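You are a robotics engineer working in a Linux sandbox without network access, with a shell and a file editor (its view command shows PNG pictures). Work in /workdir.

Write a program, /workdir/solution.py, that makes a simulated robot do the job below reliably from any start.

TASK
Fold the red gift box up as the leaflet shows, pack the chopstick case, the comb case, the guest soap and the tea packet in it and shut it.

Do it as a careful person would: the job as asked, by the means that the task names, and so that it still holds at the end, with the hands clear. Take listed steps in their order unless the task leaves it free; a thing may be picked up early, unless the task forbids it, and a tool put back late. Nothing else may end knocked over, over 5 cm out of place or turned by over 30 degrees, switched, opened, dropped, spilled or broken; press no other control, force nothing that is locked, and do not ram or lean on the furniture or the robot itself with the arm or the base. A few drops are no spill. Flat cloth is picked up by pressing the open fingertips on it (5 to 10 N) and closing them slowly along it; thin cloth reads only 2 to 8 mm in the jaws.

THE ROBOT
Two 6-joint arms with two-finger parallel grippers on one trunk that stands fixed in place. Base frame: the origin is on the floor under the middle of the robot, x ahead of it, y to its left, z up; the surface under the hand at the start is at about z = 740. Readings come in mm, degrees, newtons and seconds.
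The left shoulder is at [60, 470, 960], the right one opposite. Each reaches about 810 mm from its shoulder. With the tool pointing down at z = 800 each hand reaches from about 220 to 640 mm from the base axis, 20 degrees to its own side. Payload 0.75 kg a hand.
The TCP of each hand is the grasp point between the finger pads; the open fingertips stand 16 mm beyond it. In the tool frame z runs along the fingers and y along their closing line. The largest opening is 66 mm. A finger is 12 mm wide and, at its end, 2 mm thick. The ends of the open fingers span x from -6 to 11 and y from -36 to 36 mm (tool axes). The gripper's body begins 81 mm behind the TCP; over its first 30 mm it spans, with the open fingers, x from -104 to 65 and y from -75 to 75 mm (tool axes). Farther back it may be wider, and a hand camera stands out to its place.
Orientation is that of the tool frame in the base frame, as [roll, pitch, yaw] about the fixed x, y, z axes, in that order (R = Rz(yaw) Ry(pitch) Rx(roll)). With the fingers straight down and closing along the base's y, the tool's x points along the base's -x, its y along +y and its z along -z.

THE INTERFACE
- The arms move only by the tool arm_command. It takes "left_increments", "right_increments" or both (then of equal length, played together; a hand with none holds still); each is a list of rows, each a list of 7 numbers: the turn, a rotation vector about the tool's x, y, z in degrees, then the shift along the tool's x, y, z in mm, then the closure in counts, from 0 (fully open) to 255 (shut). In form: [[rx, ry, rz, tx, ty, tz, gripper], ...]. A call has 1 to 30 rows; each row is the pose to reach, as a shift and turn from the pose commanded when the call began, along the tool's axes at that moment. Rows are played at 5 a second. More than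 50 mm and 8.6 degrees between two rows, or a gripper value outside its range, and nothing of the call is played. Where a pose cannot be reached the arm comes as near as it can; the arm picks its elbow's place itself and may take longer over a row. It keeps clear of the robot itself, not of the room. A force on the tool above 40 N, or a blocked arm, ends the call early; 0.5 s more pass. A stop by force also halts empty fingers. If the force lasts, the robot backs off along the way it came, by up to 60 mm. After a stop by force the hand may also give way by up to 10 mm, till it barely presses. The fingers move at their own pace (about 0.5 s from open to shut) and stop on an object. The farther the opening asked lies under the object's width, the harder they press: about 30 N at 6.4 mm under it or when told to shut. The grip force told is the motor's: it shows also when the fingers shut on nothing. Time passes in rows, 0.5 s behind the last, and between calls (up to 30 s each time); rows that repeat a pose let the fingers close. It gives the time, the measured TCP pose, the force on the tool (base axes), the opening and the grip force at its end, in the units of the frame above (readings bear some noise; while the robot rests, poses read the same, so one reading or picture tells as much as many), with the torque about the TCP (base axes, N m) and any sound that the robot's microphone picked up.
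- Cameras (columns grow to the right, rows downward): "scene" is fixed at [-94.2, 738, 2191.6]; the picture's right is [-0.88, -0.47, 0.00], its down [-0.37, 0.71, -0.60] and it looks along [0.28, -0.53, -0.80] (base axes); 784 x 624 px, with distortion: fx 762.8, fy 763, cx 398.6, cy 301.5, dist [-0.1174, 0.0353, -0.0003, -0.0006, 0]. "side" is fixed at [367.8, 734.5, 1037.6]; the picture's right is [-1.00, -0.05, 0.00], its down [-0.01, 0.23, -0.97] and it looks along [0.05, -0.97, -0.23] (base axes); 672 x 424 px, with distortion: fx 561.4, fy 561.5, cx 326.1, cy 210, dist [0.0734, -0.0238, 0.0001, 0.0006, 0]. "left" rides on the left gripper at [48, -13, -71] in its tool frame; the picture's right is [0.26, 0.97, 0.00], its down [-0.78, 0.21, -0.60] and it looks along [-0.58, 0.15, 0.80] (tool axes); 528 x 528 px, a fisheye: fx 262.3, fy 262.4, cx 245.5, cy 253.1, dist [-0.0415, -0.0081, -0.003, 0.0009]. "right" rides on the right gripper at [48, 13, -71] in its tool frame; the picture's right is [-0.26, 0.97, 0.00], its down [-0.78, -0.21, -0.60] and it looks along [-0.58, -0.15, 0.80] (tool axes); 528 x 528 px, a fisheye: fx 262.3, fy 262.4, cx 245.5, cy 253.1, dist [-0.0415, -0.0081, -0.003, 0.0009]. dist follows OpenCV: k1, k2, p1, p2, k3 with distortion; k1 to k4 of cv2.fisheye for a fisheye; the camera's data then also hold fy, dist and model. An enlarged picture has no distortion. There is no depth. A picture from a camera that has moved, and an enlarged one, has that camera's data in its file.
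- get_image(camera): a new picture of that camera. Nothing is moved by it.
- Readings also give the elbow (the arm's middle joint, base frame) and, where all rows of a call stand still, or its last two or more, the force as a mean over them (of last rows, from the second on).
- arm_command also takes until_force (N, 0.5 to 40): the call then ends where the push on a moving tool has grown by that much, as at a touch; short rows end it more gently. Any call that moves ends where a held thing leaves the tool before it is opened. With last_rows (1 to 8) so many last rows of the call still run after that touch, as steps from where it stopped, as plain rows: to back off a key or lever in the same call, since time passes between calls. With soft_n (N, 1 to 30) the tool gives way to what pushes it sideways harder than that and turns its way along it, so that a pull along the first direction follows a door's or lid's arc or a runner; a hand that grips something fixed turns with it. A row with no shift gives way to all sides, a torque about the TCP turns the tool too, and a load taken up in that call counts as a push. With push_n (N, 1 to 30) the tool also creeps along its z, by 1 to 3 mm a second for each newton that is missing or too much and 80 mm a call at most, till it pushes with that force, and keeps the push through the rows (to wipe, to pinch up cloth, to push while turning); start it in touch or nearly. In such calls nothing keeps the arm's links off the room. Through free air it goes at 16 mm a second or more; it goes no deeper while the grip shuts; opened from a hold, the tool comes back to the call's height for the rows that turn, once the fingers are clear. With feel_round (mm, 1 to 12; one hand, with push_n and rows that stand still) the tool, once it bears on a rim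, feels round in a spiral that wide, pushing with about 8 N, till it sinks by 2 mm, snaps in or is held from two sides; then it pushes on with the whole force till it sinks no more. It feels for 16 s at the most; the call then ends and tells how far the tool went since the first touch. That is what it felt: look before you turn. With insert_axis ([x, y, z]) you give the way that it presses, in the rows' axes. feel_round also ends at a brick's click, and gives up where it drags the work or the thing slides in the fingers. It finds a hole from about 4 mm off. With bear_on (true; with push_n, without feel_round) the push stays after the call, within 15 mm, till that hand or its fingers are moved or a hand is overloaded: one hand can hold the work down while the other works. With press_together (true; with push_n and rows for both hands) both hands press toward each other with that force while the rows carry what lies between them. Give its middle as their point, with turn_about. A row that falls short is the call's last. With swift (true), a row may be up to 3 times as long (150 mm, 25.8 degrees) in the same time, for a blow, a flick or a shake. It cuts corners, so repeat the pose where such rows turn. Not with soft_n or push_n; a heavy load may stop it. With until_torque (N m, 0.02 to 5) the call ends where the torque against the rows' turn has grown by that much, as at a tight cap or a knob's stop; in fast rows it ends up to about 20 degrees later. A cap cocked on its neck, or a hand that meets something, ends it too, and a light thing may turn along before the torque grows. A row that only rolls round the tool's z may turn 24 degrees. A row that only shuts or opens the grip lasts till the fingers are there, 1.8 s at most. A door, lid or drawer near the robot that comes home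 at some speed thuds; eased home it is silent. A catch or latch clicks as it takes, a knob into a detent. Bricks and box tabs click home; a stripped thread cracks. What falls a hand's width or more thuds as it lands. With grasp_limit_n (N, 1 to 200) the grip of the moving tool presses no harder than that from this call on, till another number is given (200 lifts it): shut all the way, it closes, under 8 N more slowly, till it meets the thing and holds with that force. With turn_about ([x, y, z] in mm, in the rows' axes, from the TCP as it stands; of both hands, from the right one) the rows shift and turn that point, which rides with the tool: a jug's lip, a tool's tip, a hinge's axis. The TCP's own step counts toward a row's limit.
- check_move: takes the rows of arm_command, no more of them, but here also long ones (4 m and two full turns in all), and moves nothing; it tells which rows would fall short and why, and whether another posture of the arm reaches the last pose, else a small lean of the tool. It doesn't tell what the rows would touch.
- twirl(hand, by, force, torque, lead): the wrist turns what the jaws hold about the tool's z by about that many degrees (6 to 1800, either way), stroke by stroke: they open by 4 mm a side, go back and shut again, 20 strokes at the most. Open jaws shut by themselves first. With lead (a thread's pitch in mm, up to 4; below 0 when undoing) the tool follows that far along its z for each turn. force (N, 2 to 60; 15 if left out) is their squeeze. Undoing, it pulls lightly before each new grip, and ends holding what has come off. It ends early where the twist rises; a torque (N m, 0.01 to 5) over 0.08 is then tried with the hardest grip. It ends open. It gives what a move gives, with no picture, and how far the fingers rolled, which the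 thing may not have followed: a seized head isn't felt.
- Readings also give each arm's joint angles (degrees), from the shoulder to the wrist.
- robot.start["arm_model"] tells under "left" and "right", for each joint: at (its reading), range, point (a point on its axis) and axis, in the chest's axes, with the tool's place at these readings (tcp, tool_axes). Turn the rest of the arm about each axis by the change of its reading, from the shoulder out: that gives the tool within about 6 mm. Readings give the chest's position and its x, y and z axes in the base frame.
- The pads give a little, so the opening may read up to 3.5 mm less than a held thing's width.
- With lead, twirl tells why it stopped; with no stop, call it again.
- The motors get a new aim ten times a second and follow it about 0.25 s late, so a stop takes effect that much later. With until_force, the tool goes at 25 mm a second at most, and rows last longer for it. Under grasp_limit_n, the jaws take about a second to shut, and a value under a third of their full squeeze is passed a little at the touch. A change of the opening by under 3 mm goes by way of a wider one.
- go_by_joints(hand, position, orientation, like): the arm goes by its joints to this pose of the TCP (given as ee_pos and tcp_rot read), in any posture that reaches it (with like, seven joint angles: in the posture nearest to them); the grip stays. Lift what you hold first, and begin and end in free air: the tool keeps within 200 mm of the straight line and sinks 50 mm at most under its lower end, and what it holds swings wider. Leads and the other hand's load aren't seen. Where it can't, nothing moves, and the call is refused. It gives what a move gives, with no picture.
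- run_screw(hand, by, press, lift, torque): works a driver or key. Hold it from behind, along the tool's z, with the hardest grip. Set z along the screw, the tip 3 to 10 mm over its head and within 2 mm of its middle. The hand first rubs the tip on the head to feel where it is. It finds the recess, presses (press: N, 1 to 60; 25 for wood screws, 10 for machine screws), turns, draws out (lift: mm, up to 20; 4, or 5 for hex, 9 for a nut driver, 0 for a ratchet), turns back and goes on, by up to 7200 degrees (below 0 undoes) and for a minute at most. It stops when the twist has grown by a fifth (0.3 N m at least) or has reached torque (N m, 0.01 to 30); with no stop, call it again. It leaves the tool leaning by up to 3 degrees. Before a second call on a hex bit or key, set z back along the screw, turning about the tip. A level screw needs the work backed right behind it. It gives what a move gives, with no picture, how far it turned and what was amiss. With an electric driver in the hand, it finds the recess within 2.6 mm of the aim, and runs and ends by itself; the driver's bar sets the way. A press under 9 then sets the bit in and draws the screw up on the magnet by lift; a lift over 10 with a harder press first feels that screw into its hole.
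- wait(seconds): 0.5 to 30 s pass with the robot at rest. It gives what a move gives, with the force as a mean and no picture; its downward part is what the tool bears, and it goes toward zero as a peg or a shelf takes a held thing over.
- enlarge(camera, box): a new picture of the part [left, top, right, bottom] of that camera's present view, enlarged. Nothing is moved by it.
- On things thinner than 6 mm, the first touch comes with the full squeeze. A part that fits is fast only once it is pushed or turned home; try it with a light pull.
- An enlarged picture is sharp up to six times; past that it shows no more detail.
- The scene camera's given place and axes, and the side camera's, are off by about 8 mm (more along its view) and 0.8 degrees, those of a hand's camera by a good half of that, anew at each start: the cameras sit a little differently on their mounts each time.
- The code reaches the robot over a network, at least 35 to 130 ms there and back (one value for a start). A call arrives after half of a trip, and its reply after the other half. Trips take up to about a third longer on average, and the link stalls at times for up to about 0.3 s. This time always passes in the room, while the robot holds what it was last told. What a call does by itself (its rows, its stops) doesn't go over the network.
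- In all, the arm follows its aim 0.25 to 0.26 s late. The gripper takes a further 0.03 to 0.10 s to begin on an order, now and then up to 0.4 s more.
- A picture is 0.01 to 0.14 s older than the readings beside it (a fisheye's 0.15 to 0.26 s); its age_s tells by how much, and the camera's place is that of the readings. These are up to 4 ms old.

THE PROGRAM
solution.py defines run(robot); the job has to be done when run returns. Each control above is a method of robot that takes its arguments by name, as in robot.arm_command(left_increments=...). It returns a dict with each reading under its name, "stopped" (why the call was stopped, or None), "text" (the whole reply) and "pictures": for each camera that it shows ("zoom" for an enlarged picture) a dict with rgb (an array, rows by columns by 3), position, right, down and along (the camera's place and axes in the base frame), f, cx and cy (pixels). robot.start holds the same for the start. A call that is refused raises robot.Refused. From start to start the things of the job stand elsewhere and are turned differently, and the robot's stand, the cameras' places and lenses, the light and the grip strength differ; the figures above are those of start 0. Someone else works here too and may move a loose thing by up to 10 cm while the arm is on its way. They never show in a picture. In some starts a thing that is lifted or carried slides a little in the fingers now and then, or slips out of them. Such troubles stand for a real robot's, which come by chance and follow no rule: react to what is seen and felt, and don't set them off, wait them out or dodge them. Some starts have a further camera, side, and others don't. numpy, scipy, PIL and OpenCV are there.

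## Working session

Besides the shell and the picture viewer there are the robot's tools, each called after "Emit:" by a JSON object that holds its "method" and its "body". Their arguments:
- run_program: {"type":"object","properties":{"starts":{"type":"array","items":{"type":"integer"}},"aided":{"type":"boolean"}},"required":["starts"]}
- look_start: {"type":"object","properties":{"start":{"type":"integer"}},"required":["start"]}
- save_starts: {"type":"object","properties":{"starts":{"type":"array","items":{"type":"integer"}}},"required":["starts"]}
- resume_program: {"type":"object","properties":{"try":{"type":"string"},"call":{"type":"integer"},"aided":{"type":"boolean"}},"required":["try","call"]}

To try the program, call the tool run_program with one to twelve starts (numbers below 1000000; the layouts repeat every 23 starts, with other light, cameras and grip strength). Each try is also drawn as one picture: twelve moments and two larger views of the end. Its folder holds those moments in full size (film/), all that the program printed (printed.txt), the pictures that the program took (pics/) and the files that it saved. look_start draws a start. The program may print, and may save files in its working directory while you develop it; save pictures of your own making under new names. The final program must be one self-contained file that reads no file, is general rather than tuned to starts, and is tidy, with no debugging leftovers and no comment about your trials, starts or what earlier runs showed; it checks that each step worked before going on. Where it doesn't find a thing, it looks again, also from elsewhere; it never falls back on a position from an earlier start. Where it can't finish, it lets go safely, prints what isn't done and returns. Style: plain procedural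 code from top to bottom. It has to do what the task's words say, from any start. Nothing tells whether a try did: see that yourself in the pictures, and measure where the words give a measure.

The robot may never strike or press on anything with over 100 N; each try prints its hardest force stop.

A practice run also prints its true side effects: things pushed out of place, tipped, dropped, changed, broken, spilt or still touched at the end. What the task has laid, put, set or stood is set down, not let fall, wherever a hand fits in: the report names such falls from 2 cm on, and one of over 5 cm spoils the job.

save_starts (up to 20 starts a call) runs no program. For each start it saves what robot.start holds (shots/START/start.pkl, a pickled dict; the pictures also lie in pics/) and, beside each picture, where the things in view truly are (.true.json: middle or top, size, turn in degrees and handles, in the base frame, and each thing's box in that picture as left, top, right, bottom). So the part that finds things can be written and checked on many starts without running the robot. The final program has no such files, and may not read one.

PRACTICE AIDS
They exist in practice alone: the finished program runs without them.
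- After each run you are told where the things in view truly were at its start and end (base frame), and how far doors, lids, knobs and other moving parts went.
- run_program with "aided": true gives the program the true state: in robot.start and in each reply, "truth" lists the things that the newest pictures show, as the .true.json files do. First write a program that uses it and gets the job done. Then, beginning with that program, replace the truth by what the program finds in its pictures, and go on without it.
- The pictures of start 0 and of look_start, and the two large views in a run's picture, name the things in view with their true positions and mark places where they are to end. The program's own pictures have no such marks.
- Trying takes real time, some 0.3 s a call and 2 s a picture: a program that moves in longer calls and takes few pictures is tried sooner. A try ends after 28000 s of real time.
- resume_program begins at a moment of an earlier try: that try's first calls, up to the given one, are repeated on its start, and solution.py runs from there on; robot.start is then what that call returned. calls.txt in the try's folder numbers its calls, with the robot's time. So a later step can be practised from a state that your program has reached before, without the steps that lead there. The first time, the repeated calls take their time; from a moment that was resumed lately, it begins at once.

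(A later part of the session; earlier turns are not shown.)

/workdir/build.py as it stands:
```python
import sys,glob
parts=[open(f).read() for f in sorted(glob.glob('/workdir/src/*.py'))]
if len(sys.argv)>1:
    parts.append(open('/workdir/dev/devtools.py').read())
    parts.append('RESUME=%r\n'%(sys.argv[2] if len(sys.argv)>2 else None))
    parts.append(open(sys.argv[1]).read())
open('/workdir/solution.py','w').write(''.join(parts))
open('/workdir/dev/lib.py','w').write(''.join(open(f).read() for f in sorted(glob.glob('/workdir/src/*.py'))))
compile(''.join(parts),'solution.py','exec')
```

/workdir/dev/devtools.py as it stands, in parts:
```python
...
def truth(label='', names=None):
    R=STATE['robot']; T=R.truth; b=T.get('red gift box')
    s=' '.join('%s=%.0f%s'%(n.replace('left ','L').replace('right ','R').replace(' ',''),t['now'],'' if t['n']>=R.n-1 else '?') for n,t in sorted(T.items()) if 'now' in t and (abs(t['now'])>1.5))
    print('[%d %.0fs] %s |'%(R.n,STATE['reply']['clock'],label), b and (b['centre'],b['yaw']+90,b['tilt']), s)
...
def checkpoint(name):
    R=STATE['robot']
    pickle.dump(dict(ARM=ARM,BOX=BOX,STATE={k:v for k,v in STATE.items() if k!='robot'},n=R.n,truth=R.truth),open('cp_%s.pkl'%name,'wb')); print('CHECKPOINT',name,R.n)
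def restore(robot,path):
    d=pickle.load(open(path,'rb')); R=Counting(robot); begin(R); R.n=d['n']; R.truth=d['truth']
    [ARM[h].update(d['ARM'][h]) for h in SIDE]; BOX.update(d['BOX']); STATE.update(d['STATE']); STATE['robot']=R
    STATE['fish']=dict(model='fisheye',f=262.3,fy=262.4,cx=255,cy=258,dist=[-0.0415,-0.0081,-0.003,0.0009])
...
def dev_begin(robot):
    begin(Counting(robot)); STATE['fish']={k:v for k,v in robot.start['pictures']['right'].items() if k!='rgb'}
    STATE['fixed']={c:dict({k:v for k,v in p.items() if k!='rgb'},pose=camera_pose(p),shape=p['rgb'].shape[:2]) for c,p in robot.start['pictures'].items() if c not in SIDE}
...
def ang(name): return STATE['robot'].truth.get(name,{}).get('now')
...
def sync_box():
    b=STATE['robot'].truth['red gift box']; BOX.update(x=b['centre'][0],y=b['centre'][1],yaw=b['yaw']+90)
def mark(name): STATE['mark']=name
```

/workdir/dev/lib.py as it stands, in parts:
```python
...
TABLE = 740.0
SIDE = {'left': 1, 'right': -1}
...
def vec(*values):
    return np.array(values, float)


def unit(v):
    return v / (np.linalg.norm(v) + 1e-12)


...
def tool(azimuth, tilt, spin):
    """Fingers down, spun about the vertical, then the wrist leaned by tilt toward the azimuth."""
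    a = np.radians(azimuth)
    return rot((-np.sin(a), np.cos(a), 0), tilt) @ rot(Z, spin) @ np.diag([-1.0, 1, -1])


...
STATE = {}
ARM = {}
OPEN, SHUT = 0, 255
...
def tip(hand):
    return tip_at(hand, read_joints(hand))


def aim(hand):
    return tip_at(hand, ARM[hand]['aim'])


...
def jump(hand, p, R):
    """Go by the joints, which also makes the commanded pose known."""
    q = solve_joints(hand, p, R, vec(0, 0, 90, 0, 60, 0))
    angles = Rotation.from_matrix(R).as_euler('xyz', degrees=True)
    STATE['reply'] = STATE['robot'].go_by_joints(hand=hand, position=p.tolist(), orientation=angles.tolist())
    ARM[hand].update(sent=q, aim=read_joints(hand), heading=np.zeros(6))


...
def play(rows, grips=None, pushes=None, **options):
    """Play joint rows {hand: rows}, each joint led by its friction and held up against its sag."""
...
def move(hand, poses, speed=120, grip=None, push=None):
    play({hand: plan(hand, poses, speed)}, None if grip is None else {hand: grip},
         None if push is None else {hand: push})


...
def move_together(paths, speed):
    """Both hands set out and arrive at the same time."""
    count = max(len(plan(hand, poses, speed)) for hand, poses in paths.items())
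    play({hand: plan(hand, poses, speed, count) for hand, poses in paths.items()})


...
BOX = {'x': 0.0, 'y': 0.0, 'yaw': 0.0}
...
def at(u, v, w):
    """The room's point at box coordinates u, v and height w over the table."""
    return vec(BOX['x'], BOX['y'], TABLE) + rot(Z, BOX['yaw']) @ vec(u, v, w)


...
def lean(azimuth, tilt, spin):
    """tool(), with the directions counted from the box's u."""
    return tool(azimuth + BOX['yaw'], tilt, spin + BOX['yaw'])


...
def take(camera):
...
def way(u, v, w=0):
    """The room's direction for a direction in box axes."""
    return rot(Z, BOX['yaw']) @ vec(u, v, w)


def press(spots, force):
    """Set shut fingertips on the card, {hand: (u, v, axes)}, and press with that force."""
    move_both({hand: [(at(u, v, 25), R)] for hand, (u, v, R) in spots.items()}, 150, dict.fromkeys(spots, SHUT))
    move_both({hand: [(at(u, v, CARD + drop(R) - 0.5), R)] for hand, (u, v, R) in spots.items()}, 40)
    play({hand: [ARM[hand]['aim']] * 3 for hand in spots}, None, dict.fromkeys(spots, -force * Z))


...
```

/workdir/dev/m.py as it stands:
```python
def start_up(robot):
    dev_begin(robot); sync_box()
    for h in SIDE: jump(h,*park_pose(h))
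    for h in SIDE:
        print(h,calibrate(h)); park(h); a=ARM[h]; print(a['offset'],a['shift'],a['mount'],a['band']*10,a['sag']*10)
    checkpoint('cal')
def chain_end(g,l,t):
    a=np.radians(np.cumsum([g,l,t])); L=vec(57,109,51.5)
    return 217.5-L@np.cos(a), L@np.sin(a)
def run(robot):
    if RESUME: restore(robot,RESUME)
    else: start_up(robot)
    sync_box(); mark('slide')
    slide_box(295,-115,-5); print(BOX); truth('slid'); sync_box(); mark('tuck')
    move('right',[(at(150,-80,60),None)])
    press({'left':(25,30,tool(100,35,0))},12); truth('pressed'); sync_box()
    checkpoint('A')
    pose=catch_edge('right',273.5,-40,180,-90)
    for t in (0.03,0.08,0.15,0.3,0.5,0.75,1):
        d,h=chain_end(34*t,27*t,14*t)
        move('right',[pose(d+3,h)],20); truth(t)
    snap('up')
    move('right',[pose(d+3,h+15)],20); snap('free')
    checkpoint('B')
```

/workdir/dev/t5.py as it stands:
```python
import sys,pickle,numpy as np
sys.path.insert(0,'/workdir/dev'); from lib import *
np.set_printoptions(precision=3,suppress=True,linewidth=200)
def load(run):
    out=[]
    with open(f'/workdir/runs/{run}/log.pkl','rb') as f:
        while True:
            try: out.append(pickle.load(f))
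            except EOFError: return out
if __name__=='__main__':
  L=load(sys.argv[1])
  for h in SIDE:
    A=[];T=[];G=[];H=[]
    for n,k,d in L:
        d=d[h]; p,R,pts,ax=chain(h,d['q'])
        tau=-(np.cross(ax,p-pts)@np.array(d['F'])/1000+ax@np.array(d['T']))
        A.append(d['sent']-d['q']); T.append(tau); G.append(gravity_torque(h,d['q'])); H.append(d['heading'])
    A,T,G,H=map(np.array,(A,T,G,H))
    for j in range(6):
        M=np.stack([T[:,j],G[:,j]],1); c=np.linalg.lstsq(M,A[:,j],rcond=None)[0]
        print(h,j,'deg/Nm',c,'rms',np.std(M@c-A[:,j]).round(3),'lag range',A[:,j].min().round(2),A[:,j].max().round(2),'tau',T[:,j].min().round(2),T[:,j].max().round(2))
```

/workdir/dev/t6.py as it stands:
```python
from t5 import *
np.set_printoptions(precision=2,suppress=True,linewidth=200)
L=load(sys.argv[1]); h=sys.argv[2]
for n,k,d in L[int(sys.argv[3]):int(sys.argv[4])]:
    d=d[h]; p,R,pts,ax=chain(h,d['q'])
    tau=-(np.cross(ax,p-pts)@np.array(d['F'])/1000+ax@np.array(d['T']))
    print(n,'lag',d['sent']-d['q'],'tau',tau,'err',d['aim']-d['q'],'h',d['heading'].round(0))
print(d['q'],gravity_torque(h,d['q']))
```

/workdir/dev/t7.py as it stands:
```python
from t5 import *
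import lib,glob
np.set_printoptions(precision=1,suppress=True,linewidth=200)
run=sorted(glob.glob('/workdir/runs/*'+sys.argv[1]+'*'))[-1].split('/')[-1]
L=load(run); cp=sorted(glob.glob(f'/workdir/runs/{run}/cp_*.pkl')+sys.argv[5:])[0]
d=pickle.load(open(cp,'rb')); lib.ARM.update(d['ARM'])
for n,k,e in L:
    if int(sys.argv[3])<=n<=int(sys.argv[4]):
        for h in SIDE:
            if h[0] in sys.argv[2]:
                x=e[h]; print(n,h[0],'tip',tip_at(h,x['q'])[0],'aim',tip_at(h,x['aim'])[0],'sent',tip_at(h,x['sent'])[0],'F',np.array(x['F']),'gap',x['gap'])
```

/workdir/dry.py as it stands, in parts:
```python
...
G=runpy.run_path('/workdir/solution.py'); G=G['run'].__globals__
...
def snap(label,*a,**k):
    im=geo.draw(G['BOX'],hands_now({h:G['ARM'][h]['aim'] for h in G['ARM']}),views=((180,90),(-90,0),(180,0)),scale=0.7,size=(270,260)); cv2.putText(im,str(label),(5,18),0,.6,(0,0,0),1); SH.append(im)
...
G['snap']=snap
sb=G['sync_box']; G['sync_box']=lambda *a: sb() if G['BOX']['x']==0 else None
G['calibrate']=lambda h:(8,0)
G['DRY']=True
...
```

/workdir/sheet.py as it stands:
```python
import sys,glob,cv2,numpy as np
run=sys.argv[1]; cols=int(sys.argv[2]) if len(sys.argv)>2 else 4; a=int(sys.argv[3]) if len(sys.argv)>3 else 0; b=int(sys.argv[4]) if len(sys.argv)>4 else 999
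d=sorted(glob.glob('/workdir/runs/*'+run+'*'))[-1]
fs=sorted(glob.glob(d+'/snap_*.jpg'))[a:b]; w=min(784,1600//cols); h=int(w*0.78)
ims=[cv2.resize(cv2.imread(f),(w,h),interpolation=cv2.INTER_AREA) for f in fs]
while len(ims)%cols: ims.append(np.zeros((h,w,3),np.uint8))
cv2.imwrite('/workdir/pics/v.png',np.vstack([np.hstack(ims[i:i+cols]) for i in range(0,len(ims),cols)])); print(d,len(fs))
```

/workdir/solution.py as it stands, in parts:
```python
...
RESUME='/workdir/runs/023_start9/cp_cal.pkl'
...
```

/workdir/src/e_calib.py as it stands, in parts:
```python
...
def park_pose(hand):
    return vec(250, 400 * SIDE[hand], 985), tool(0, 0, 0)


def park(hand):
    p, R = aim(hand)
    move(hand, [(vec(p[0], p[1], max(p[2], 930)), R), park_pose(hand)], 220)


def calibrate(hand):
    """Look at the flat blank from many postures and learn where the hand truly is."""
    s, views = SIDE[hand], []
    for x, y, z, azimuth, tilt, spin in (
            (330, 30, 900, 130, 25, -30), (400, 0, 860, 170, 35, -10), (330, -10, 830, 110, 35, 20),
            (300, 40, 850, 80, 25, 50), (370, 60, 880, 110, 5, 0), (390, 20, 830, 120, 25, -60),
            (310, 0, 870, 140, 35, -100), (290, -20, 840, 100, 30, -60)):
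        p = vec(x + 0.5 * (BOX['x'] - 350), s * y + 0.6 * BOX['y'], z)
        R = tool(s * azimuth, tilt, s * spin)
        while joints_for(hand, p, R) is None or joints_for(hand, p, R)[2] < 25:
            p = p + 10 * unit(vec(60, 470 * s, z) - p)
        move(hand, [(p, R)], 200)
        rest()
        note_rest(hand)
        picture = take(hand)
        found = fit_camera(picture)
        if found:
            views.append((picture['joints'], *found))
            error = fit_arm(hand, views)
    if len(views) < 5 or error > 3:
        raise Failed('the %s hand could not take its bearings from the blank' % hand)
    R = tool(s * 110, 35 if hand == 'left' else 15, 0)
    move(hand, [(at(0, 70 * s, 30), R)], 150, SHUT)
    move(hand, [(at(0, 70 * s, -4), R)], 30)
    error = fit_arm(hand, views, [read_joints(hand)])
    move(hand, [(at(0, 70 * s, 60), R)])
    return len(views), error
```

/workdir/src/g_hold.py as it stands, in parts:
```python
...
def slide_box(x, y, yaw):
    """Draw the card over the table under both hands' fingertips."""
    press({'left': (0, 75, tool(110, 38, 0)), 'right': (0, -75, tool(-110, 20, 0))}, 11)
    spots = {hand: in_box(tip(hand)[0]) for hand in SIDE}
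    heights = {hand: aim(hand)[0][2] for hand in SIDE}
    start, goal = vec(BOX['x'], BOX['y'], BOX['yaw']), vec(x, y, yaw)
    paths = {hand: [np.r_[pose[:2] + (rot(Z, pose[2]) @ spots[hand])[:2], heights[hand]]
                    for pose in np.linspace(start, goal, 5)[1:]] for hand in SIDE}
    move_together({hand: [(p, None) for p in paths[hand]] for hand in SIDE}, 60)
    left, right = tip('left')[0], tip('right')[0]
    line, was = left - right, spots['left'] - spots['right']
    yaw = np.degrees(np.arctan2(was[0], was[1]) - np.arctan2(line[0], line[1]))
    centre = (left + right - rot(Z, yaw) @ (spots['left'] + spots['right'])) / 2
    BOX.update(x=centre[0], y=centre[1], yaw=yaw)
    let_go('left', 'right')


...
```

Emit:
{"method": "resume_program", "body": {"try": "023_start9", "call": 58, "aided": true}}

```text
start 9: the program crashed; ended at 102 s after 10 calls; force stops 0; side effects: gift box is still touched; picture: runs/024_start9/film.png
truly, at the start (base frame, mm): red gift box middle [362.0, -110.0, 741.0], turned -92.0 degrees; chopstick case middle [322.0, 215.0, 748.0], turned -45.0 degrees; red gift box inside top [366.0, -110.0, 742.0], turned -92.0 degrees; comb case middle [309.0, -510.0, 748.0], turned -144.0 degrees; guest soap middle [538.0, 106.0, 749.0], turned 88.0 degrees; tea packet middle [552.0, -375.0, 749.0], turned 98.0 degrees; red gift box right inner wall middle [357.0, -300.0, 741.0], turned to 0.0 degrees (shut 90.0, open 0.0); red gift box right wall top middle [358.0, -270.0, 741.0], turned to 0.0 degrees (shut 90.0, open 0.0); red gift box left front ear middle [283.0, 15.0, 741.0], turned to -0.0 degrees (shut 90.0, open 0.0); red gift box right outer wall middle [359.0, -239.0, 741.0], turned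 to 0.0 degrees (shut 90.0, open 0.0); red gift box left outer wall middle [366.0, 20.0, 741.0], turned to 0.0 degrees (shut 90.0, open 0.0); red gift box left wall top middle [367.0, 51.0, 741.0], turned to 0.0 degrees (shut 90.0, open 0.0); red gift box right back ear middle [442.0, -235.0, 741.0], turned to 0.0 degrees (shut 90.0, open 0.0); red gift box left inner wall middle [367.0, 81.0, 741.0], turned to 0.0 degrees (shut 90.0, open 0.0); red gift box right front ear middle [276.0, -230.0, 741.0], turned to -0.0 degrees (shut 90.0, open 0.0); red gift box front wall middle [278.0, -107.0, 741.0], turned to 0.0 degrees (shut 90.0, open 0.0)
truly, at the end (base frame, mm): red gift box middle [314.0, -114.0, 741.0], turned -93.0 degrees; chopstick case middle [322.0, 215.0, 748.0], turned -45.0 degrees; red gift box inside top [318.0, -114.0, 742.0], turned -93.0 degrees; comb case middle [309.0, -510.0, 748.0], turned -144.0 degrees; guest soap middle [538.0, 106.0, 749.0], turned 88.0 degrees; tea packet middle [552.0, -375.0, 749.0], turned 98.0 degrees; red gift box back wall middle [399.0, -119.0, 741.0], turned to 0.0 degrees (shut 90.0, open 0.0); red gift box right lid wing middle [478.0, -237.0, 741.0], turned to 0.3 degrees (shut 90.0, open 0.0); red gift box left outer wall middle [321.0, 15.0, 741.0], turned to 0.0 degrees (shut 90.0, open 0.0); red gift box left back ear middle [404.0, 4.0, 741.0], turned to 0.3 degrees (shut 90.0, open 0.0); red gift box right back ear middle [391.0, -241.0, 741.0], turned to 0.0 degrees (shut 90.0, open 0.0); red gift box lid middle [482.0, -123.0, 741.0], turned to -0.0 degrees (shut 90.0, open 0.0); red gift box front wall middle [230.0, -110.0, 741.0], turned to 0.3 degrees (shut 90.0, open 0.0); red gift box left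 wall top middle [323.0, 46.0, 741.0], turned to 0.0 degrees (shut 90.0, open 0.0); red gift box left front ear middle [238.0, 13.0, 741.0], turned to 0.3 degrees (shut 90.0, open 0.0); red gift box tuck flap middle [562.0, -127.0, 741.0], turned to 0.0 degrees (shut 90.0, open 0.0)
truly, parts that move: red gift box right inner wall turns from 90 (shut) to 0 (open) degrees: 0 at the start, 0 to 0 on the way, -0 at the end; red gift box right wall top turns from 90 (shut) to 0 (open) degrees: 0 at the start, -0.1 to 0 on the way, -0.1 at the end; red gift box left front ear turns from 90 (shut) to 0 (open) degrees: -0 at the start, -0 to 0.3 on the way, 0.3 at the end; red gift box right outer wall turns from 90 (shut) to 0 (open) degrees: 0 at the start, 0 to 0.1 on the way, 0 at the end; red gift box left outer wall turns from 90 (shut) to 0 (open) degrees: 0 at the start, 0 to 0 on the way, 0 at the end; red gift box left wall top turns from 90 (shut) to 0 (open) degrees: 0 at the start, 0 to 0 on the way, 0 at the end; red gift box right back ear turns from 90 (shut) to 0 (open) degrees: 0 at the start, 0 to 0 on the way, 0 at the end; red gift box left inner wall turns from 90 (shut) to 0 (open) degrees: 0 at the start, 0 to 0 on the way, 0 at the end
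{'x': np.float64(303.68299649636856), 'y': np.float64(-113.54044649560483), 'yaw': np.float64(-8.949299342730074)}
[64 96s] slid | ([314.0, -114.0, 741.0], -3.0, 0) 
[68 102s] pressed | ([314.0, -114.0, 741.0], -3.0, 0) 
CHECKPOINT A 68
Traceback (most recent call last):
  File "solution.py", line 659, in run
    pose=catch_edge('right',273.5,-40,180,-90)
  File "solution.py", line 572, in catch_edge
    move(hand, [pose(-4, 25, 12)], 150, OPEN)
    ~~~~^^^^^^^^^^^^^^^^^^^^^^^^^^^^^^^^^^^^^
  File "solution.py", line 225, in move
    play({hand: plan(hand, poses, speed)}, None if grip is None else {hand: grip},
                ~~~~^^^^^^^^^^^^^^^^^^^^
  File "solution.py", line 176, in plan
    raise Failed('the %s hand cannot reach %s' % (hand, np.round(p1)))
<run_path>.Failed: the right hand cannot reach [ 557. -155.  767.]
```

```bash
cd /workdir/dev; python3 t7.py 024 lr 59 64 /workdir/runs/023_start9/cp_cal.pkl; cd ..; python3 - <<'E'
import pickle
d=pickle.load(open('/workdir/runs/023_start9/cp_cal.pkl','rb'))
print(d['BOX'],d['truth']['red gift box'])
E
```

```text
59 l tip [366.4 -36.7 766.5] aim [366.3 -37.  765. ] sent [369.5 -43.8 774.2] F [-5.4  5.3  4.2] gap 0.0
59 r tip [ 361.2 -187.9  763.6] aim [ 363.7 -187.   765. ] sent [ 367.  -183.4  769.7] F [-3.6 -3.4  3.8] gap 0.0
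60 l tip [366.  -38.1 743.9] aim [366.3 -37.  742.9] sent [369.6 -43.8 751.9] F [-3.9  5.6  5.6] gap 0.0
60 r tip [ 361.9 -187.4  742.9] aim [ 363.7 -187.   742.1] sent [ 367.2 -183.3  746.6] F [-5.  -5.   5.5] gap 0.0
61 l tip [366.5 -38.8 743.4] aim [366.3 -37.  742.9] sent [364.8 -37.8 737.9] F [-2.4  4.1 12.2] gap 0.0
61 r tip [ 362.7 -186.7  742.4] aim [ 363.7 -187.   742.1] sent [ 362.7 -186.6  739.9] F [-2.2 -4.1 14.8] gap 0.0
62 l tip [316.1 -36.7 744.1] aim [301.6 -42.1 742.9] sent [300.8 -43.4 748.9] F [ 6.  -1.5  0.8] gap 0.0
62 r tip [ 290.3 -191.9  742.6] aim [ 287.5 -189.4  742.1] sent [ 287.1 -188.5  746.2] F [ 5.5  4.2 -0.7] gap 0.0
63 l tip [300.8 -43.8 744.9] aim [301.6 -42.1 742.9] sent [304.3 -49.4 761.6] F [ 2.8 -5.2 -5.4] gap 0.0
63 r tip [ 287.1 -189.9  742.5] aim [ 287.5 -189.4  742.1] sent [ 290.5 -185.3  751.3] F [ 3.1  2.2 -5.8] gap 0.0
64 l tip [298.6 -44.2 781.7] aim [300.8 -43.8 784.9] sent [301.9 -49.8 803.2] F [ 3.  -4.7 -6.6] gap 0.0
64 r tip [ 287.7 -190.3  783.7] aim [ 287.1 -189.9  782.5] sent [ 293.5 -184.3  793.7] F [ 1.   3.1 -5.8] gap 0.0
{'x': 362.0, 'y': -110.0, 'yaw': -2.0} {'name': 'red gift box', 'centre': [365.0, -112.0, 741.0], 'size': [201.0, 112.0, 2.0], 'yaw': -91.0, 'tilt': 0, 'foot_top_z': [740.0, 742.0], 'n': 58}
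```

```bash
cd /workdir; python3 - <<'E'
import re
s=open('src/g_hold.py').read()
s=s.replace("tool(-110, 20, 0))}, 11)","tool(-110, 20, 0))}, 15)")
s=s.replace("""    move_together({hand: [(p, None) for p in paths[hand]] for hand in SIDE}, 60)
""","""    drags = {hand: 6 * unit(paths[hand][-1] - aim(hand)[0]) - 15 * Z for hand in SIDE}
    play({hand: [ARM[hand]['aim']] for hand in SIDE}, None, drags)
    move_together({hand: [(p, None) for p in paths[hand]] for hand in SIDE}, 40)
""")
open('src/g_hold.py','w').write(s)
s=open('dev/m.py').read()
s=s.replace("""    slide_box(295,-115,-5); print(BOX); truth('slid'); sync_box(); mark('tuck')
""","""    bring(292,-115,-5); mark('tuck')
""")
s=s.replace("def chain_end","""def bring(x,y,yaw):
    for k in range(3):
        sync_box()
        if np.hypot(BOX['x']-x,BOX['y']-y)<7 and abs(BOX['yaw']-yaw)<3: break
        slide_box(x,y,yaw); print(BOX); truth('slid')
    sync_box()
def chain_end""")
open('dev/m.py','w').write(s)
E
python3 build.py dev/m.py /workdir/runs/023_start9/cp_cal.pkl
```

```text
(no output)
```

Emit:
{"method": "resume_program", "body": {"try": "023_start9", "call": 58, "aided": true}}

```text
start 9: the program ran to its end; ended at 149 s after 41 calls; force stops 0; side effects: gift box is still touched; picture: runs/025_start9/film.png
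truly, at the start (base frame, mm): red gift box middle [362.0, -110.0, 741.0], turned -92.0 degrees; chopstick case middle [322.0, 215.0, 748.0], turned -45.0 degrees; red gift box inside top [366.0, -110.0, 742.0], turned -92.0 degrees; comb case middle [309.0, -510.0, 748.0], turned -144.0 degrees; guest soap middle [538.0, 106.0, 749.0], turned 88.0 degrees; tea packet middle [552.0, -375.0, 749.0], turned 98.0 degrees; red gift box right inner wall middle [357.0, -300.0, 741.0], turned to 0.0 degrees (shut 90.0, open 0.0); red gift box right wall top middle [358.0, -270.0, 741.0], turned to 0.0 degrees (shut 90.0, open 0.0); red gift box left front ear middle [283.0, 15.0, 741.0], turned to -0.0 degrees (shut 90.0, open 0.0); red gift box right outer wall middle [359.0, -239.0, 741.0], turned to 0.0 degrees (shut 90.0, open 0.0); red gift box left outer wall middle [366.0, 20.0, 741.0], turned to 0.0 degrees (shut 90.0, open 0.0); red gift box left wall top middle [367.0, 51.0, 741.0], turned to 0.0 degrees (shut 90.0, open 0.0); red gift box right back ear middle [442.0, -235.0, 741.0], turned to 0.0 degrees (shut 90.0, open 0.0); red gift box left inner wall middle [367.0, 81.0, 741.0], turned to 0.0 degrees (shut 90.0, open 0.0); red gift box right front ear middle [276.0, -230.0, 741.0], turned to -0.0 degrees (shut 90.0, open 0.0); red gift box front wall middle [278.0, -107.0, 741.0], turned to 0.0 degrees (shut 90.0, open 0.0)
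truly, at the end (base frame, mm): red gift box middle [298.0, -117.0, 741.0], turned -96.0 degrees; chopstick case middle [322.0, 215.0, 748.0], turned -45.0 degrees; red gift box inside top [302.0, -117.0, 742.0], turned -96.0 degrees; comb case middle [309.0, -510.0, 748.0], turned -144.0 degrees; guest soap middle [538.0, 106.0, 749.0], turned 88.0 degrees; tea packet middle [552.0, -375.0, 749.0], turned 98.0 degrees; red gift box back wall middle [383.0, -126.0, 741.0], turned to 0.0 degrees (shut 90.0, open 0.0); red gift box left outer wall middle [312.0, 12.0, 741.0], turned to 0.2 degrees (shut 90.0, open 0.0); red gift box left back ear middle [394.0, -3.0, 741.0], turned to 0.4 degrees (shut 90.0, open 0.0); red gift box front wall middle [215.0, -108.0, 741.0], turned to 0.5 degrees (shut 90.0, open 0.0); red gift box left wall top middle [315.0, 42.0, 741.0], turned to -0.0 degrees (shut 90.0, open 0.0); red gift box left front ear middle [229.0, 14.0, 741.0], turned to 0.4 degrees (shut 90.0, open 0.0); red gift box lid middle [465.0, -135.0, 741.0], turned to 0.0 degrees (shut 90.0, open 0.0); red gift box left inner wall middle [318.0, 73.0, 741.0], turned to -0.0 degrees (shut 90.0, open 0.0); red gift box left lid wing middle [479.0, -22.0, 741.0], turned to 0.2 degrees (shut 90.0, open 0.0); red gift box right outer wall middle [285.0, -246.0, 741.0], turned to 0.0 degrees (shut 90.0, open 0.0)
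truly, parts that move: red gift box right inner wall turns from 90 (shut) to 0 (open) degrees: 0 at the start, 0 to 0 on the way, -0 at the end; red gift box right wall top turns from 90 (shut) to 0 (open) degrees: 0 at the start, 0 to 0 on the way, -0 at the end; red gift box left front ear turns from 90 (shut) to 0 (open) degrees: -0 at the start, -0 to 0.4 on the way, 0.4 at the end; red gift box right outer wall turns from 90 (shut) to 0 (open) degrees: 0 at the start, 0 to 0.2 on the way, 0 at the end; red gift box left outer wall turns from 90 (shut) to 0 (open) degrees: 0 at the start, 0 to 0.3 on the way, 0.2 at the end; red gift box left wall top turns from 90 (shut) to 0 (open) degrees: 0 at the start, 0 to 0 on the way, -0 at the end; red gift box right back ear turns from 90 (shut) to 0 (open) degrees: 0 at the start, 0 to 0.4 on the way, 0.4 at the end; red gift box left inner wall turns from 90 (shut) to 0 (open) degrees: 0 at the start, 0 to 0 on the way, -0 at the end
{'x': np.float64(302.73921506087737), 'y': np.float64(-113.2527781685246), 'yaw': np.float64(-9.397125794170181)}
[65 98s] slid | ([313.0, -111.0, 741.0], -4.0, 0) 
{'x': np.float64(297.6929219125787), 'y': np.float64(-114.63955011150462), 'yaw': np.float64(-8.347356891762507)}
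[72 106s] slid | ([302.0, -115.0, 741.0], -6.0, 0) 
{'x': np.float64(296.5830258453273), 'y': np.float64(-115.48025456883455), 'yaw': np.float64(-7.482769029425135)}
[79 113s] slid | ([298.0, -116.0, 741.0], -6.0, 0) 
[83 118s] pressed | ([299.0, -117.0, 741.0], -6.0, 0) 
CHECKPOINT A 83
  land -2.3977440462815776 -0.23203520623371787
  slid 1.591473184825571 0.24718241022310394
  lift -0.16094553047376636 2.9880602547029866
[87 127s]  | ([299.0, -117.0, 741.0], -6.0, 0) 
[88 129s]  | ([299.0, -117.0, 741.0], -6.0, 0) 
  slid 0.5168987457744847 -0.07540156884442695
[89 131s]  | ([298.0, -117.0, 741.0], -6.0, 0) 
[90 132s] 0.03 | ([298.0, -117.0, 741.0], -6.0, 0) 
[91 134s] 0.08 | ([298.0, -117.0, 741.0], -6.0, 0) 
[92 135s] 0.15 | ([298.0, -117.0, 741.0], -6.0, 0) 
[93 137s] 0.3 | ([298.0, -117.0, 741.0], -6.0, 0) 
[94 140s] 0.5 | ([298.0, -117.0, 741.0], -6.0, 0) 
[95 144s] 0.75 | ([298.0, -117.0, 741.0], -6.0, 0) 
[96 147s] 1 | ([298.0, -117.0, 741.0], -6.0, 0) 
[97 147s] up | ([298.0, -117.0, 741.0], -6.0, 0) 
[99 149s] free | ([298.0, -117.0, 741.0], -6.0, 0) 
CHECKPOINT B 99
```

```bash
cd /workdir; python3 sheet.py 025 2; cd dev; python3 t7.py 025 lr 60 79 /workdir/runs/023_start9/cp_cal.pkl | grep -E '^(61|62|63|64|68|69|70|71) '; python3 t7.py 025 r 84 96 /workdir/runs/023_start9/cp_cal.pkl
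```

```text
/workdir/runs/025_start9 2
61 l tip [366.5 -38.7 743.2] aim [366.3 -37.  742.9] sent [363.  -35.5 732.9] F [-2.3  5.7 15.9] gap 0.0
61 r tip [ 363.1 -187.2  742.2] aim [ 363.7 -187.   742.1] sent [ 361.  -187.8  737.5] F [-4.3 -5.5 18. ] gap 0.0
62 l tip [366.4 -38.8 743.2] aim [366.3 -37.  742.9] sent [356.4 -36.7 730.6] F [-1.4  6.7 16.8] gap 0.0
62 r tip [ 363.  -187.3  742.3] aim [ 363.7 -187.   742.1] sent [ 355.8 -188.2  735. ] F [-2.7 -2.9 15.9] gap 0.0
63 l tip [315.9 -35.2 744. ] aim [298.6 -42.  742.9] sent [290.1 -42.1 742.6] F [7.6 0.  4.4] gap 0.0
63 r tip [ 288.9 -193.1  742.5] aim [ 284.9 -189.8  742.1] sent [ 278.3 -191.1  742.3] F [ 6.4 -0.4  6.5] gap 0.0
64 l tip [296.1 -45.1 744.6] aim [298.6 -42.  742.9] sent [301.3 -49.3 761.5] F [ 3.6 -4.4 -6. ] gap 0.0
64 r tip [ 284.1 -190.3  742.7] aim [ 284.9 -189.8  742.1] sent [ 287.9 -185.8  751.2] F [ 2.4  3.4 -5.7] gap 0.0
68 l tip [320.7 -37.7 743.4] aim [318.2 -36.2 742.9] sent [318.3 -33.1 733.4] F [-3.9  6.5 16.2] gap 0.0
68 r tip [ 307.5 -187.   742.2] aim [ 307.8 -185.8  742.1] sent [ 305.9 -187.3  737.9] F [-4.3 -4.6 14.7] gap 0.0
69 l tip [321.1 -37.4 743.2] aim [318.2 -36.2 742.9] sent [311.9 -35.1 732.5] F [-2.2  6.6 15.5] gap 0.0
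69 r tip [ 307.4 -187.3  742.2] aim [ 307.8 -185.8  742.1] sent [ 300.8 -188.6  735.4] F [-0.9 -4.  18.9] gap 0.0
70 l tip [311.4 -39.7 744.5] aim [301.  -41.8 742.9] sent [292.5 -42.7 743.5] F [ 6.1 -2.9  2.3] gap 0.0
70 r tip [ 286.  -192.4  742.4] aim [ 285.2 -190.9  742.1] sent [ 278.5 -192.6  742. ] F [6.8 3.3 3.7] gap 0.0
71 l tip [301.5 -44.6 744.7] aim [301.  -41.8 742.9] sent [303.7 -49.1 761.5] F [ 3.1 -5.8 -6.9] gap 0.0
71 r tip [ 284.8 -191.   742.5] aim [ 285.2 -190.9  742.1] sent [ 288.2 -186.8  751.2] F [ 5.2  5.  -4.8] gap 0.0
84 r tip [ 538.9 -169.3  770. ] aim [ 539.3 -170.4  767.3] sent [ 544.4 -167.2  778.7] F [-14.4 -10.1   1.4] gap 66.0
85 r tip [ 537.6 -171.2  742.1] aim [ 539.3 -170.4  739.3] sent [ 542.4 -168.3  748.9] F [-14.3  -8.8   4.5] gap 66.1
86 r tip [ 532.5 -182.1  742.3] aim [ 531.1 -181.6  740.9] sent [ 537.4 -177.7  761.7] F [16.6 10.  -2.5] gap 65.8
87 r tip [ 532.4 -184.3  745.1] aim [ 529.5 -181.4  746.1] sent [ 536.  -176.1  766.8] F [17.8 10.1 -4.9] gap 65.8
88 r tip [ 538.7 -169.4  747.7] aim [ 536.7 -170.1  745.1] sent [ 541.6 -165.7  756.3] F [-15.5  -9.1   2.4] gap 65.8
89 r tip [ 531.8 -183.5  742. ] aim [ 529.5 -181.4  740.9] sent [ 535.8 -177.5  761.6] F [17.6 10.1 -3.8] gap 65.8
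90 r tip [ 529.2 -182.6  745.2] aim [ 529.4 -181.4  748.6] sent [ 536.5 -177.3  769.3] F [11.   7.3 -5.3] gap 65.8
91 r tip [ 529.2 -182.5  756.4] aim [ 528.8 -181.4  759.4] sent [ 535.3 -177.1  780.1] F [14.3  8.4 -4.9] gap 65.8
92 r tip [ 526.1 -180.9  771.1] aim [ 526.9 -181.2  774.5] sent [ 532.8 -176.8  795. ] F [ 8.7  6.4 -5.3] gap 65.8
93 r tip [ 519.6 -179.4  803.5] aim [ 519.2 -180.4  806.1] sent [ 524.  -176.4  826.2] F [15.1  9.5 -3.1] gap 65.8
94 r tip [ 502.9 -178.   842.2] aim [ 501.5 -178.5  845.4] sent [ 504.6 -174.8  864.6] F [14.2  8.7 -2.4] gap 65.8
95 r tip [ 468.8 -174.2  886.6] aim [ 468.5 -175.   887.5] sent [ 470.3 -172.1  905.1] F [13.6  8.2 -1.8] gap 65.8
96 r tip [ 428.7 -169.5  917.3] aim [ 426.  -170.6  919. ] sent [ 426.8 -168.2  934.7] F [11.3  8.1 -0.6] gap 65.8
```

View /workdir/pics/v.png

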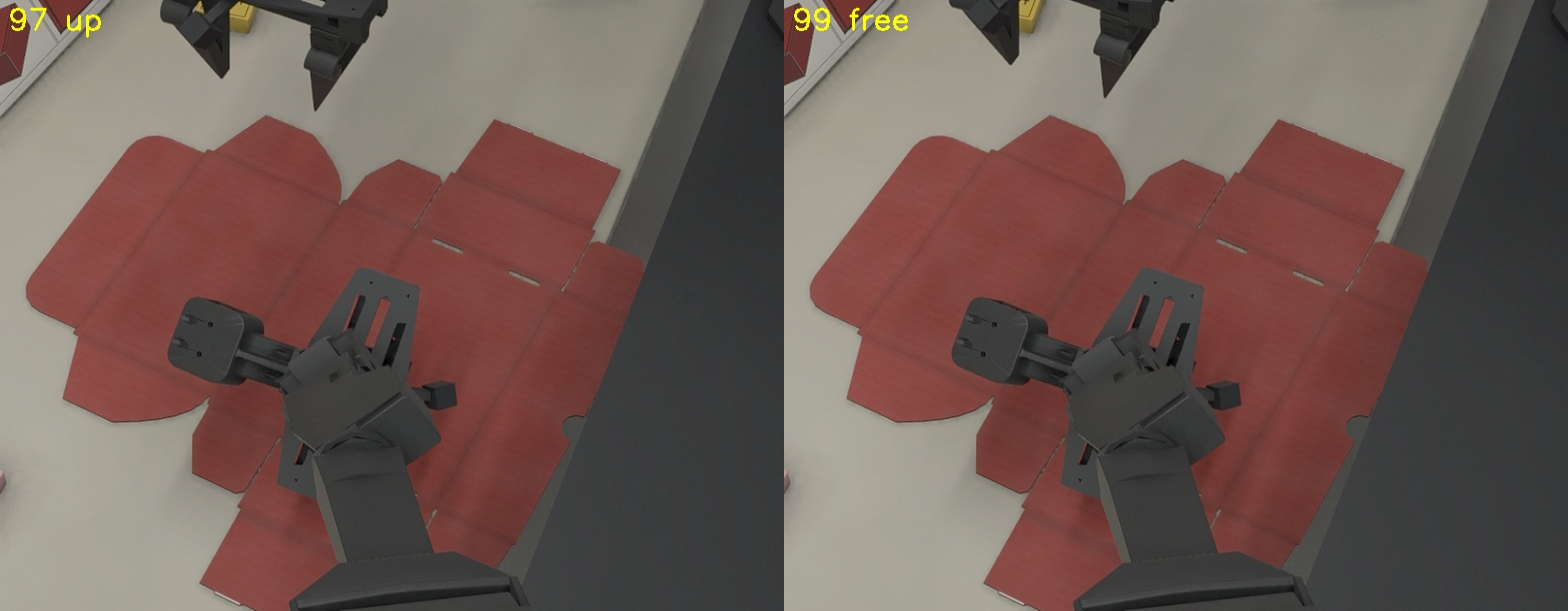

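```bash
cd /workdir
cat > dev/m.py <<'E'
def start_up(robot):
    dev_begin(robot); sync_box()
    for h in SIDE: jump(h,*park_pose(h))
    for h in SIDE:
        print(h,calibrate(h)); park(h); a=ARM[h]; print(a['offset'],a['shift'],a['mount'],a['band']*10,a['sag']*10)
    for h in SIDE: print(touch_blank(h)); park(h)
    checkpoint('cal')
def bring(x,y,yaw):
    for k in range(3):
        sync_box()
        if np.hypot(BOX['x']-x,BOX['y']-y)<7 and abs(BOX['yaw']-yaw)<3: break
        slide_box(x,y,yaw); truth('slid')
    sync_box()
def run(robot):
    if RESUME: restore(robot,RESUME)
    else: start_up(robot)
    mark('slide'); bring(378,-110,0); mark('front')
    move('right',[(at(-60,-110,90),None)])
    press({'left':(25,10,tool(80,38,0))},14); truth('pressed'); sync_box()
    hand='right'; R=lean(180,3,-90); ahead=way(1,0); along=way(0,1)
    half=33*R[:,1]*np.sign(R[:,1]@ahead); origin=at(-112.6,-32,0)
    pose=lambda d,h,a=0:(origin+d*ahead+h*Z+a*along+half,R)
    def rep(l):
        f=tip(hand)[0]-half-origin; print('  %s d=%.1f z=%.1f front=%s'%(l,f@ahead,f[2],ang('front')),STATE['robot'].truth['red gift box']['centre'])
    move(hand,[pose(-4,25,10)],150,OPEN); take('right')
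    checkpoint('A')
    for k,(pen,lift) in enumerate(((3,4),(4,7),(4,12),(4,20))):
        move(hand,[pose(-4,6,10)],60); move(hand,[pose(-4,-2,10)],30); rep('land')
        move(hand,[pose(pen,-1.2)],15); rep('slid')
        move(hand,[pose(pen+57-np.sqrt(57**2-lift**2),lift)],20); rep('lift')
        if k==3: break
        move(hand,[pose(-4,lift)],30); rep('off')
    for a in (30,45,60,80):
        move(hand,[pose(3+57-57*np.cos(np.radians(a)),57*np.sin(np.radians(a))-a/10)],30); rep(a)
    snap('up')
    move(hand,[pose(15,50),pose(0,60)],40); rep('free')
    checkpoint('B')
E
python3 - <<'E'
s=open('/workdir/src/e_calib.py').read()
s=s.replace("""    R = tool(s * 110, 35 if""","""    ARM[hand]['views'] = views
    return len(views), error


def touch_blank(hand):
    s, views = SIDE[hand], ARM[hand]['views']
    R = tool(s * 110, 35 if""")
open('/workdir/src/e_calib.py','w').write(s)
E
python3 build.py dev/m.py; sed -i "s/^G\['calibrate'\]=lambda h:(8,0)/G['calibrate']=G['touch_blank']=lambda h:(8,0)/" dry.py; sed -i 's/def bring(x,y,yaw):/def bring(x,y,yaw):\n    if "DRY" in globals(): BOX.update(x=x,y=y,yaw=yaw); return/' dev/m.py; python3 build.py dev/m.py; python3 dry.py 9
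```

```text
dry ok, time 52
 
     l elbow>128 roll 0..0 pitch 80..80 spin -19..-19 step 3
     r elbow>128 roll 0..0 pitch 80..80 spin 19..19 step 3
front Lrail/Rfp:7
     r elbow>100 roll -3..0 pitch 38..76 spin 23..149 step 6
     l elbow>47 roll -39..-1 pitch 44..76 spin -30..-23 step 11
```

Emit:
{"method": "run_program", "body": {"starts": [9], "aided": true}}

```text
start 9: the program crashed; ended at 104 s after 65 calls; force stops 1, the hardest at 40 N; side effects: gift box is still touched; picture: runs/026_start9/film.png
truly, at the start (base frame, mm): red gift box middle [362.0, -110.0, 741.0], turned -92.0 degrees; chopstick case middle [322.0, 215.0, 748.0], turned -45.0 degrees; red gift box inside top [366.0, -110.0, 742.0], turned -92.0 degrees; comb case middle [309.0, -510.0, 748.0], turned -144.0 degrees; guest soap middle [538.0, 106.0, 749.0], turned 88.0 degrees; tea packet middle [552.0, -375.0, 749.0], turned 98.0 degrees; red gift box right inner wall middle [357.0, -300.0, 741.0], turned to 0.0 degrees (shut 90.0, open 0.0); red gift box right wall top middle [358.0, -270.0, 741.0], turned to 0.0 degrees (shut 90.0, open 0.0); red gift box left front ear middle [283.0, 15.0, 741.0], turned to -0.0 degrees (shut 90.0, open 0.0); red gift box right outer wall middle [359.0, -239.0, 741.0], turned to 0.0 degrees (shut 90.0, open 0.0); red gift box left outer wall middle [366.0, 20.0, 741.0], turned to 0.0 degrees (shut 90.0, open 0.0); red gift box left wall top middle [367.0, 51.0, 741.0], turned to 0.0 degrees (shut 90.0, open 0.0); red gift box right back ear middle [442.0, -235.0, 741.0], turned to 0.0 degrees (shut 90.0, open 0.0); red gift box left inner wall middle [367.0, 81.0, 741.0], turned to 0.0 degrees (shut 90.0,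 open 0.0); red gift box right front ear middle [276.0, -230.0, 741.0], turned to -0.0 degrees (shut 90.0, open 0.0); red gift box front wall middle [278.0, -107.0, 741.0], turned to 0.0 degrees (shut 90.0, open 0.0)
truly, at the end (base frame, mm): red gift box middle [368.0, -111.0, 741.0], turned -91.0 degrees; chopstick case middle [322.0, 215.0, 748.0], turned -45.0 degrees; red gift box inside top [372.0, -111.0, 742.0], turned -91.0 degrees; comb case middle [309.0, -510.0, 748.0], turned -144.0 degrees; guest soap middle [538.0, 106.0, 749.0], turned 88.0 degrees; tea packet middle [552.0, -375.0, 749.0], turned 98.0 degrees; red gift box left outer wall middle [369.0, 19.0, 741.0], turned to 0.1 degrees (shut 90.0, open 0.0); red gift box right outer wall middle [366.0, -240.0, 741.0], turned to 0.3 degrees (shut 90.0, open 0.0); red gift box left wall top middle [370.0, 50.0, 741.0], turned to -0.0 degrees (shut 90.0, open 0.0); red gift box right wall top middle [366.0, -271.0, 741.0], turned to -0.0 degrees (shut 90.0, open 0.0); red gift box right back ear middle [449.0, -235.0, 741.0], turned to 0.3 degrees (shut 90.0, open 0.0); red gift box left front ear middle [286.0, 13.0, 741.0], turned to 0.1 degrees (shut 90.0, open 0.0); red gift box left back ear middle [452.0, 11.0, 741.0], turned to 0.1 degrees (shut 90.0, open 0.0); red gift box right front ear middle [283.0, -233.0, 741.0], turned to 0.2 degrees (shut 90.0, open 0.0); red gift box back wall middle [452.0, -112.0, 741.0], turned to -0.0 degrees (shut 90.0, open 0.0); red gift box left inner wall middle [370.0, 80.0, 741.0], turned to -0.0 degrees (shut 90.0, open 0.0)
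truly, parts that move: red gift box right inner wall turns from 90 (shut) to 0 (open) degrees: 0 at the start, 0 to 0 on the way, -0 at the end; red gift box right wall top turns from 90 (shut) to 0 (open) degrees: 0 at the start, 0 to 0 on the way, -0 at the end; red gift box left front ear turns from 90 (shut) to 0 (open) degrees: -0 at the start, -0 to 0.1 on the way, 0.1 at the end; red gift box right outer wall turns from 90 (shut) to 0 (open) degrees: 0 at the start, 0 to 0.3 on the way, 0.3 at the end; red gift box left outer wall turns from 90 (shut) to 0 (open) degrees: 0 at the start, 0 to 0.1 on the way, 0.1 at the end; red gift box left wall top turns from 90 (shut) to 0 (open) degrees: 0 at the start, 0 to 0 on the way, -0 at the end; red gift box right back ear turns from 90 (shut) to 0 (open) degrees: 0 at the start, 0 to 0.3 on the way, 0.3 at the end; red gift box left inner wall turns from 90 (shut) to 0 (open) degrees: 0 at the start, 0 to 0 on the way, -0 at the end
left (8, np.float64(0.6423500743272177))
[-0.  -0.   0.3 -0.5  1.   0.3] [ 6.9  1.4 -1.3] [ 2.9 -4.3 -6.4 -0.3 -0.4  0. ] [1.5 7.5 4.3 2.7 2.1 3. ] [0.  1.3 1.7 3.  2.2 0. ]
right (8, np.float64(0.6076619535958389))
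[-1.8 -0.4  0.3  4.8 -2.8 -1.4] [-10.6  -2.8  -0.7] [ 3.1  0.3  1.8  0.1  0.  -0. ] [0.5 5.4 2.4 2.7 0.5 3. ] [0.  1.5 1.3 3.  2.6 0. ]
(8, np.float64(0.6668394346105556))
(8, np.float64(0.6393076261957207))
CHECKPOINT cal 60
STOPPED 65 stopped in row 2 (left hand): the force on the tool passed its limit at 40 N (the readings are from after the stop); the commanded pose is now the measured one
Traceback (most recent call last):
  File "solution.py", line 667, in run
    mark('slide'); bring(378,-110,0); mark('front')
                   ~~~~~^^^^^^^^^^^^
  File "solution.py", line 662, in bring
    slide_box(x,y,yaw); truth('slid')
    ~~~~~~~~~^^^^^^^^^
  File "solution.py", line 552, in slide_box
    move_together({hand: [(p, None) for p in paths[hand]] for hand in SIDE}, 40)
    ~~~~~~~~~~~~~^^^^^^^^^^^^^^^^^^^^^^^^^^^^^^^^^^^^^^^^^^^^^^^^^^^^^^^^^^^^^^^
  File "solution.py", line 236, in move_together
    play({hand: plan(hand, poses, speed, count) for hand, poses in paths.items()})
    ~~~~^^^^^^^^^^^^^^^^^^^^^^^^^^^^^^^^^^^^^^^^^^^^^^^^^^^^^^^^^^^^^^^^^^^^^^^^^^
  File "solution.py", line 221, in play
    raise Failed('the arm was stopped: %s' % (STATE['reply']['stopped'] or 'out of reach'))
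<run_path>.Failed: the arm was stopped: stopped in row 2 (left hand): the force on the tool passed its limit at 40 N (the readings are from after the stop); the commanded pose is now the measured one
```

```bash
cd /workdir/dev; python3 t7.py 026 lr 61 65; python3 t6.py 026_start9 left -5 99
```

```text
61 l tip [364.3 -37.  765.1] aim [366.3 -36.  765. ] sent [370.  -43.3 775. ] F [-4.4  6.   4.9] gap 0.0
61 r tip [ 363.1 -185.2  764.9] aim [ 363.7 -186.   765. ] sent [ 368.2 -181.9  770.4] F [-4.1 -3.   3.6] gap 0.1
62 l tip [364.  -38.3 744.3] aim [366.3 -36.  742.9] sent [370.2 -43.4 752.7] F [-3.5  4.1  6.3] gap 0.0
62 r tip [ 363.9 -183.6  743.5] aim [ 363.7 -186.   742.1] sent [ 368.3 -181.9  747.3] F [-2.  -2.6  3.1] gap 0.1
63 l tip [364.8 -38.4 743.1] aim [366.3 -36.  742.9] sent [363.5 -35.  733.7] F [-4.3  5.2 13.6] gap 0.0
63 r tip [ 363.7 -184.1  742.6] aim [ 363.7 -186.   742.1] sent [ 362.2 -186.5  738.1] F [-0.3 -0.4 11. ] gap 0.1
64 l tip [364.9 -38.4 743. ] aim [366.3 -36.  742.9] sent [369.9 -34.5 736.7] F [-4.4  6.2 13.5] gap 0.0
64 r tip [ 364.1 -183.9  742.6] aim [ 363.7 -186.   742.1] sent [ 367.5 -185.5  741. ] F [-2.  -0.9 10.9] gap 0.1
65 l tip [365.7 -42.4 747.4] aim [376.5 -37.4 742.9] sent [381.3 -33.7 735.9] F [ 1.8 -2.4  0.7] gap 0.0
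65 r tip [ 369.7 -182.4  743. ] aim [ 377.9 -183.1  742.1] sent [ 382.  -183.9  740.7] F [ 7.5  5.1 -0.2] gap 0.1
61 lag [ 0.1  -0.34 -0.79 -2.   -0.55  2.02] tau [ 0.52  1.39 -1.18 -0.07 -0.83 -0.04] err [ 0.25  0.01  0.17 -1.73 -0.27  1.72] h [-1.  1. -1. -1. -1.  1.]
62 lag [ 0.11 -0.27 -0.93  0.83 -0.3  -1.03] tau [ 0.66  2.51 -0.01 -0.03 -0.49 -0.06] err [ 0.26  0.09  0.01  1.11 -0.03 -1.33] h [-1.  1. -1. -1. -1.  1.]
63 lag [ 0.12  0.95 -0.21  1.53  0.34 -1.01] tau [0.44 6.77 2.17 0.31 0.06 0.16] err [ 0.27 -0.11  0.07  1.61  0.29 -1.33] h [-1.  1. -1. -1. -1.  1.]
64 lag [ 0.51  0.79 -0.4   1.86 -0.11 -1.63] tau [ 0.42  6.34  1.62  0.15 -0.24  0.03] err [ 0.24 -0.13  0.08  1.93  0.27 -1.95] h [-1.  1. -1. -1. -1.  1.]
65 lag [ 1.83  1.8  -1.66  3.49  1.03 -2.57] tau [-0.02  0.86  1.2  -0.02  0.2  -0.08] err [ 1.26  0.88 -1.17  3.    0.97 -2.29] h [ 1.  1. -1.  1.  1. -1.]
[-56.39  44.85  90.29 -52.16   9.96  -7.14] [ 0.    8.31  3.12  0.01  0.29 -0.06]
```

```bash
cd /workdir; python3 - <<'E'
s=open('src/g_hold.py').read()
s=s.replace("press({'left': (0, 75, tool(110, 38, 0)), 'right': (0, -75, tool(-110, 20, 0))}, 15)","press({'left': (0, 80, tool(110, 18, 20)), 'right': (0, -80, tool(-110, 15, -20))}, 5)")
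s=s.replace("""    drags = {hand: 6 * unit(paths[hand][-1] - aim(hand)[0]) - 15 * Z for hand in SIDE}
""","""    drags = {}
    for hand in SIDE:
        ahead = unit(paths[hand][-1] - aim(hand)[0])
        force = 12 - 6 * ahead @ unit(aim(hand)[0] - vec(60, 470 * SIDE[hand], TABLE))
        drags[hand] = force * (0.4 * ahead - Z)
""")
open('src/g_hold.py','w').write(s)
s=open('dev/m.py').read()
s=s.replace("press({'left':(25,10,tool(80,38,0))},14)","press({'left':(25,15,tool(75,28,10))},14)")
open('dev/m.py','w').write(s)
s=open('dry.py').read()
s=s.replace("""sb=G['sync_box']""","""G['take']=lambda c:None
sb=G['sync_box']""")
open('dry.py','w').write(s)
E
sed -i 's/if "DRY" in globals(): BOX.update(x=x,y=y,yaw=yaw); return/if "DRY" in globals(): slide_box(x,y,yaw); return/' dev/m.py;  python3 build.py dev/m.py; python3 dry.py 9;  python3 build.py dev/m.py /workdir/runs/026_start9/cp_cal.pkl
```

```text
 
     l elbow>128 roll 0..0 pitch 80..80 spin -19..-19 step 3
     r elbow>128 roll 0..0 pitch 80..80 spin 19..19 step 3
slide 
     l elbow>69 roll -6..0 pitch 40..76 spin -73..-25 step 7
     r elbow>113 roll 1..20 pitch 22..74 spin 24..43 step 5
front 
     r elbow>117 roll 14..15 pitch 30..33 spin 44..48 step 4Traceback (most recent call last):
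  File "/workdir/dry.py", line 59, in <module>
    try: G['run'](f); print('dry ok, time',round(f.t))
         ~~~~~~~~^^^
  File "/workdir/solution.py", line 673, in run
    press({'left':(25,15,tool(75,28,10))},14); truth('pressed'); sync_box()
    ~~~~~^^^^^^^^^^^^^^^^^^^^^^^^^^^^^^^^^^^^
  File "/workdir/solution.py", line 532, in press
    move_both({hand: [(at(u, v, 25), R)] for hand, (u, v, R) in spots.items()}, 150, dict.fromkeys(spots, SHUT))
    ~~~~~~~~~^^^^^^^^^^^^^^^^^^^^^^^^^^^^^^^^^^^^^^^^^^^^^^^^^^^^^^^^^^^^^^^^^^^^^^^^^^^^^^^^^^^^^^^^^^^^^^^^^^^
  File "/workdir/solution.py", line 230, in move_both
    play({hand: plan(hand, poses, speed) for hand, poses in paths.items()}, grips)
                ~~~~^^^^^^^^^^^^^^^^^^^^
  File "/workdir/solution.py", line 176, in plan
    raise Failed('the %s hand cannot reach %s' % (hand, np.round(p1)))
<run_path>.Failed: the left hand cannot reach [403. -95. 765.]
```

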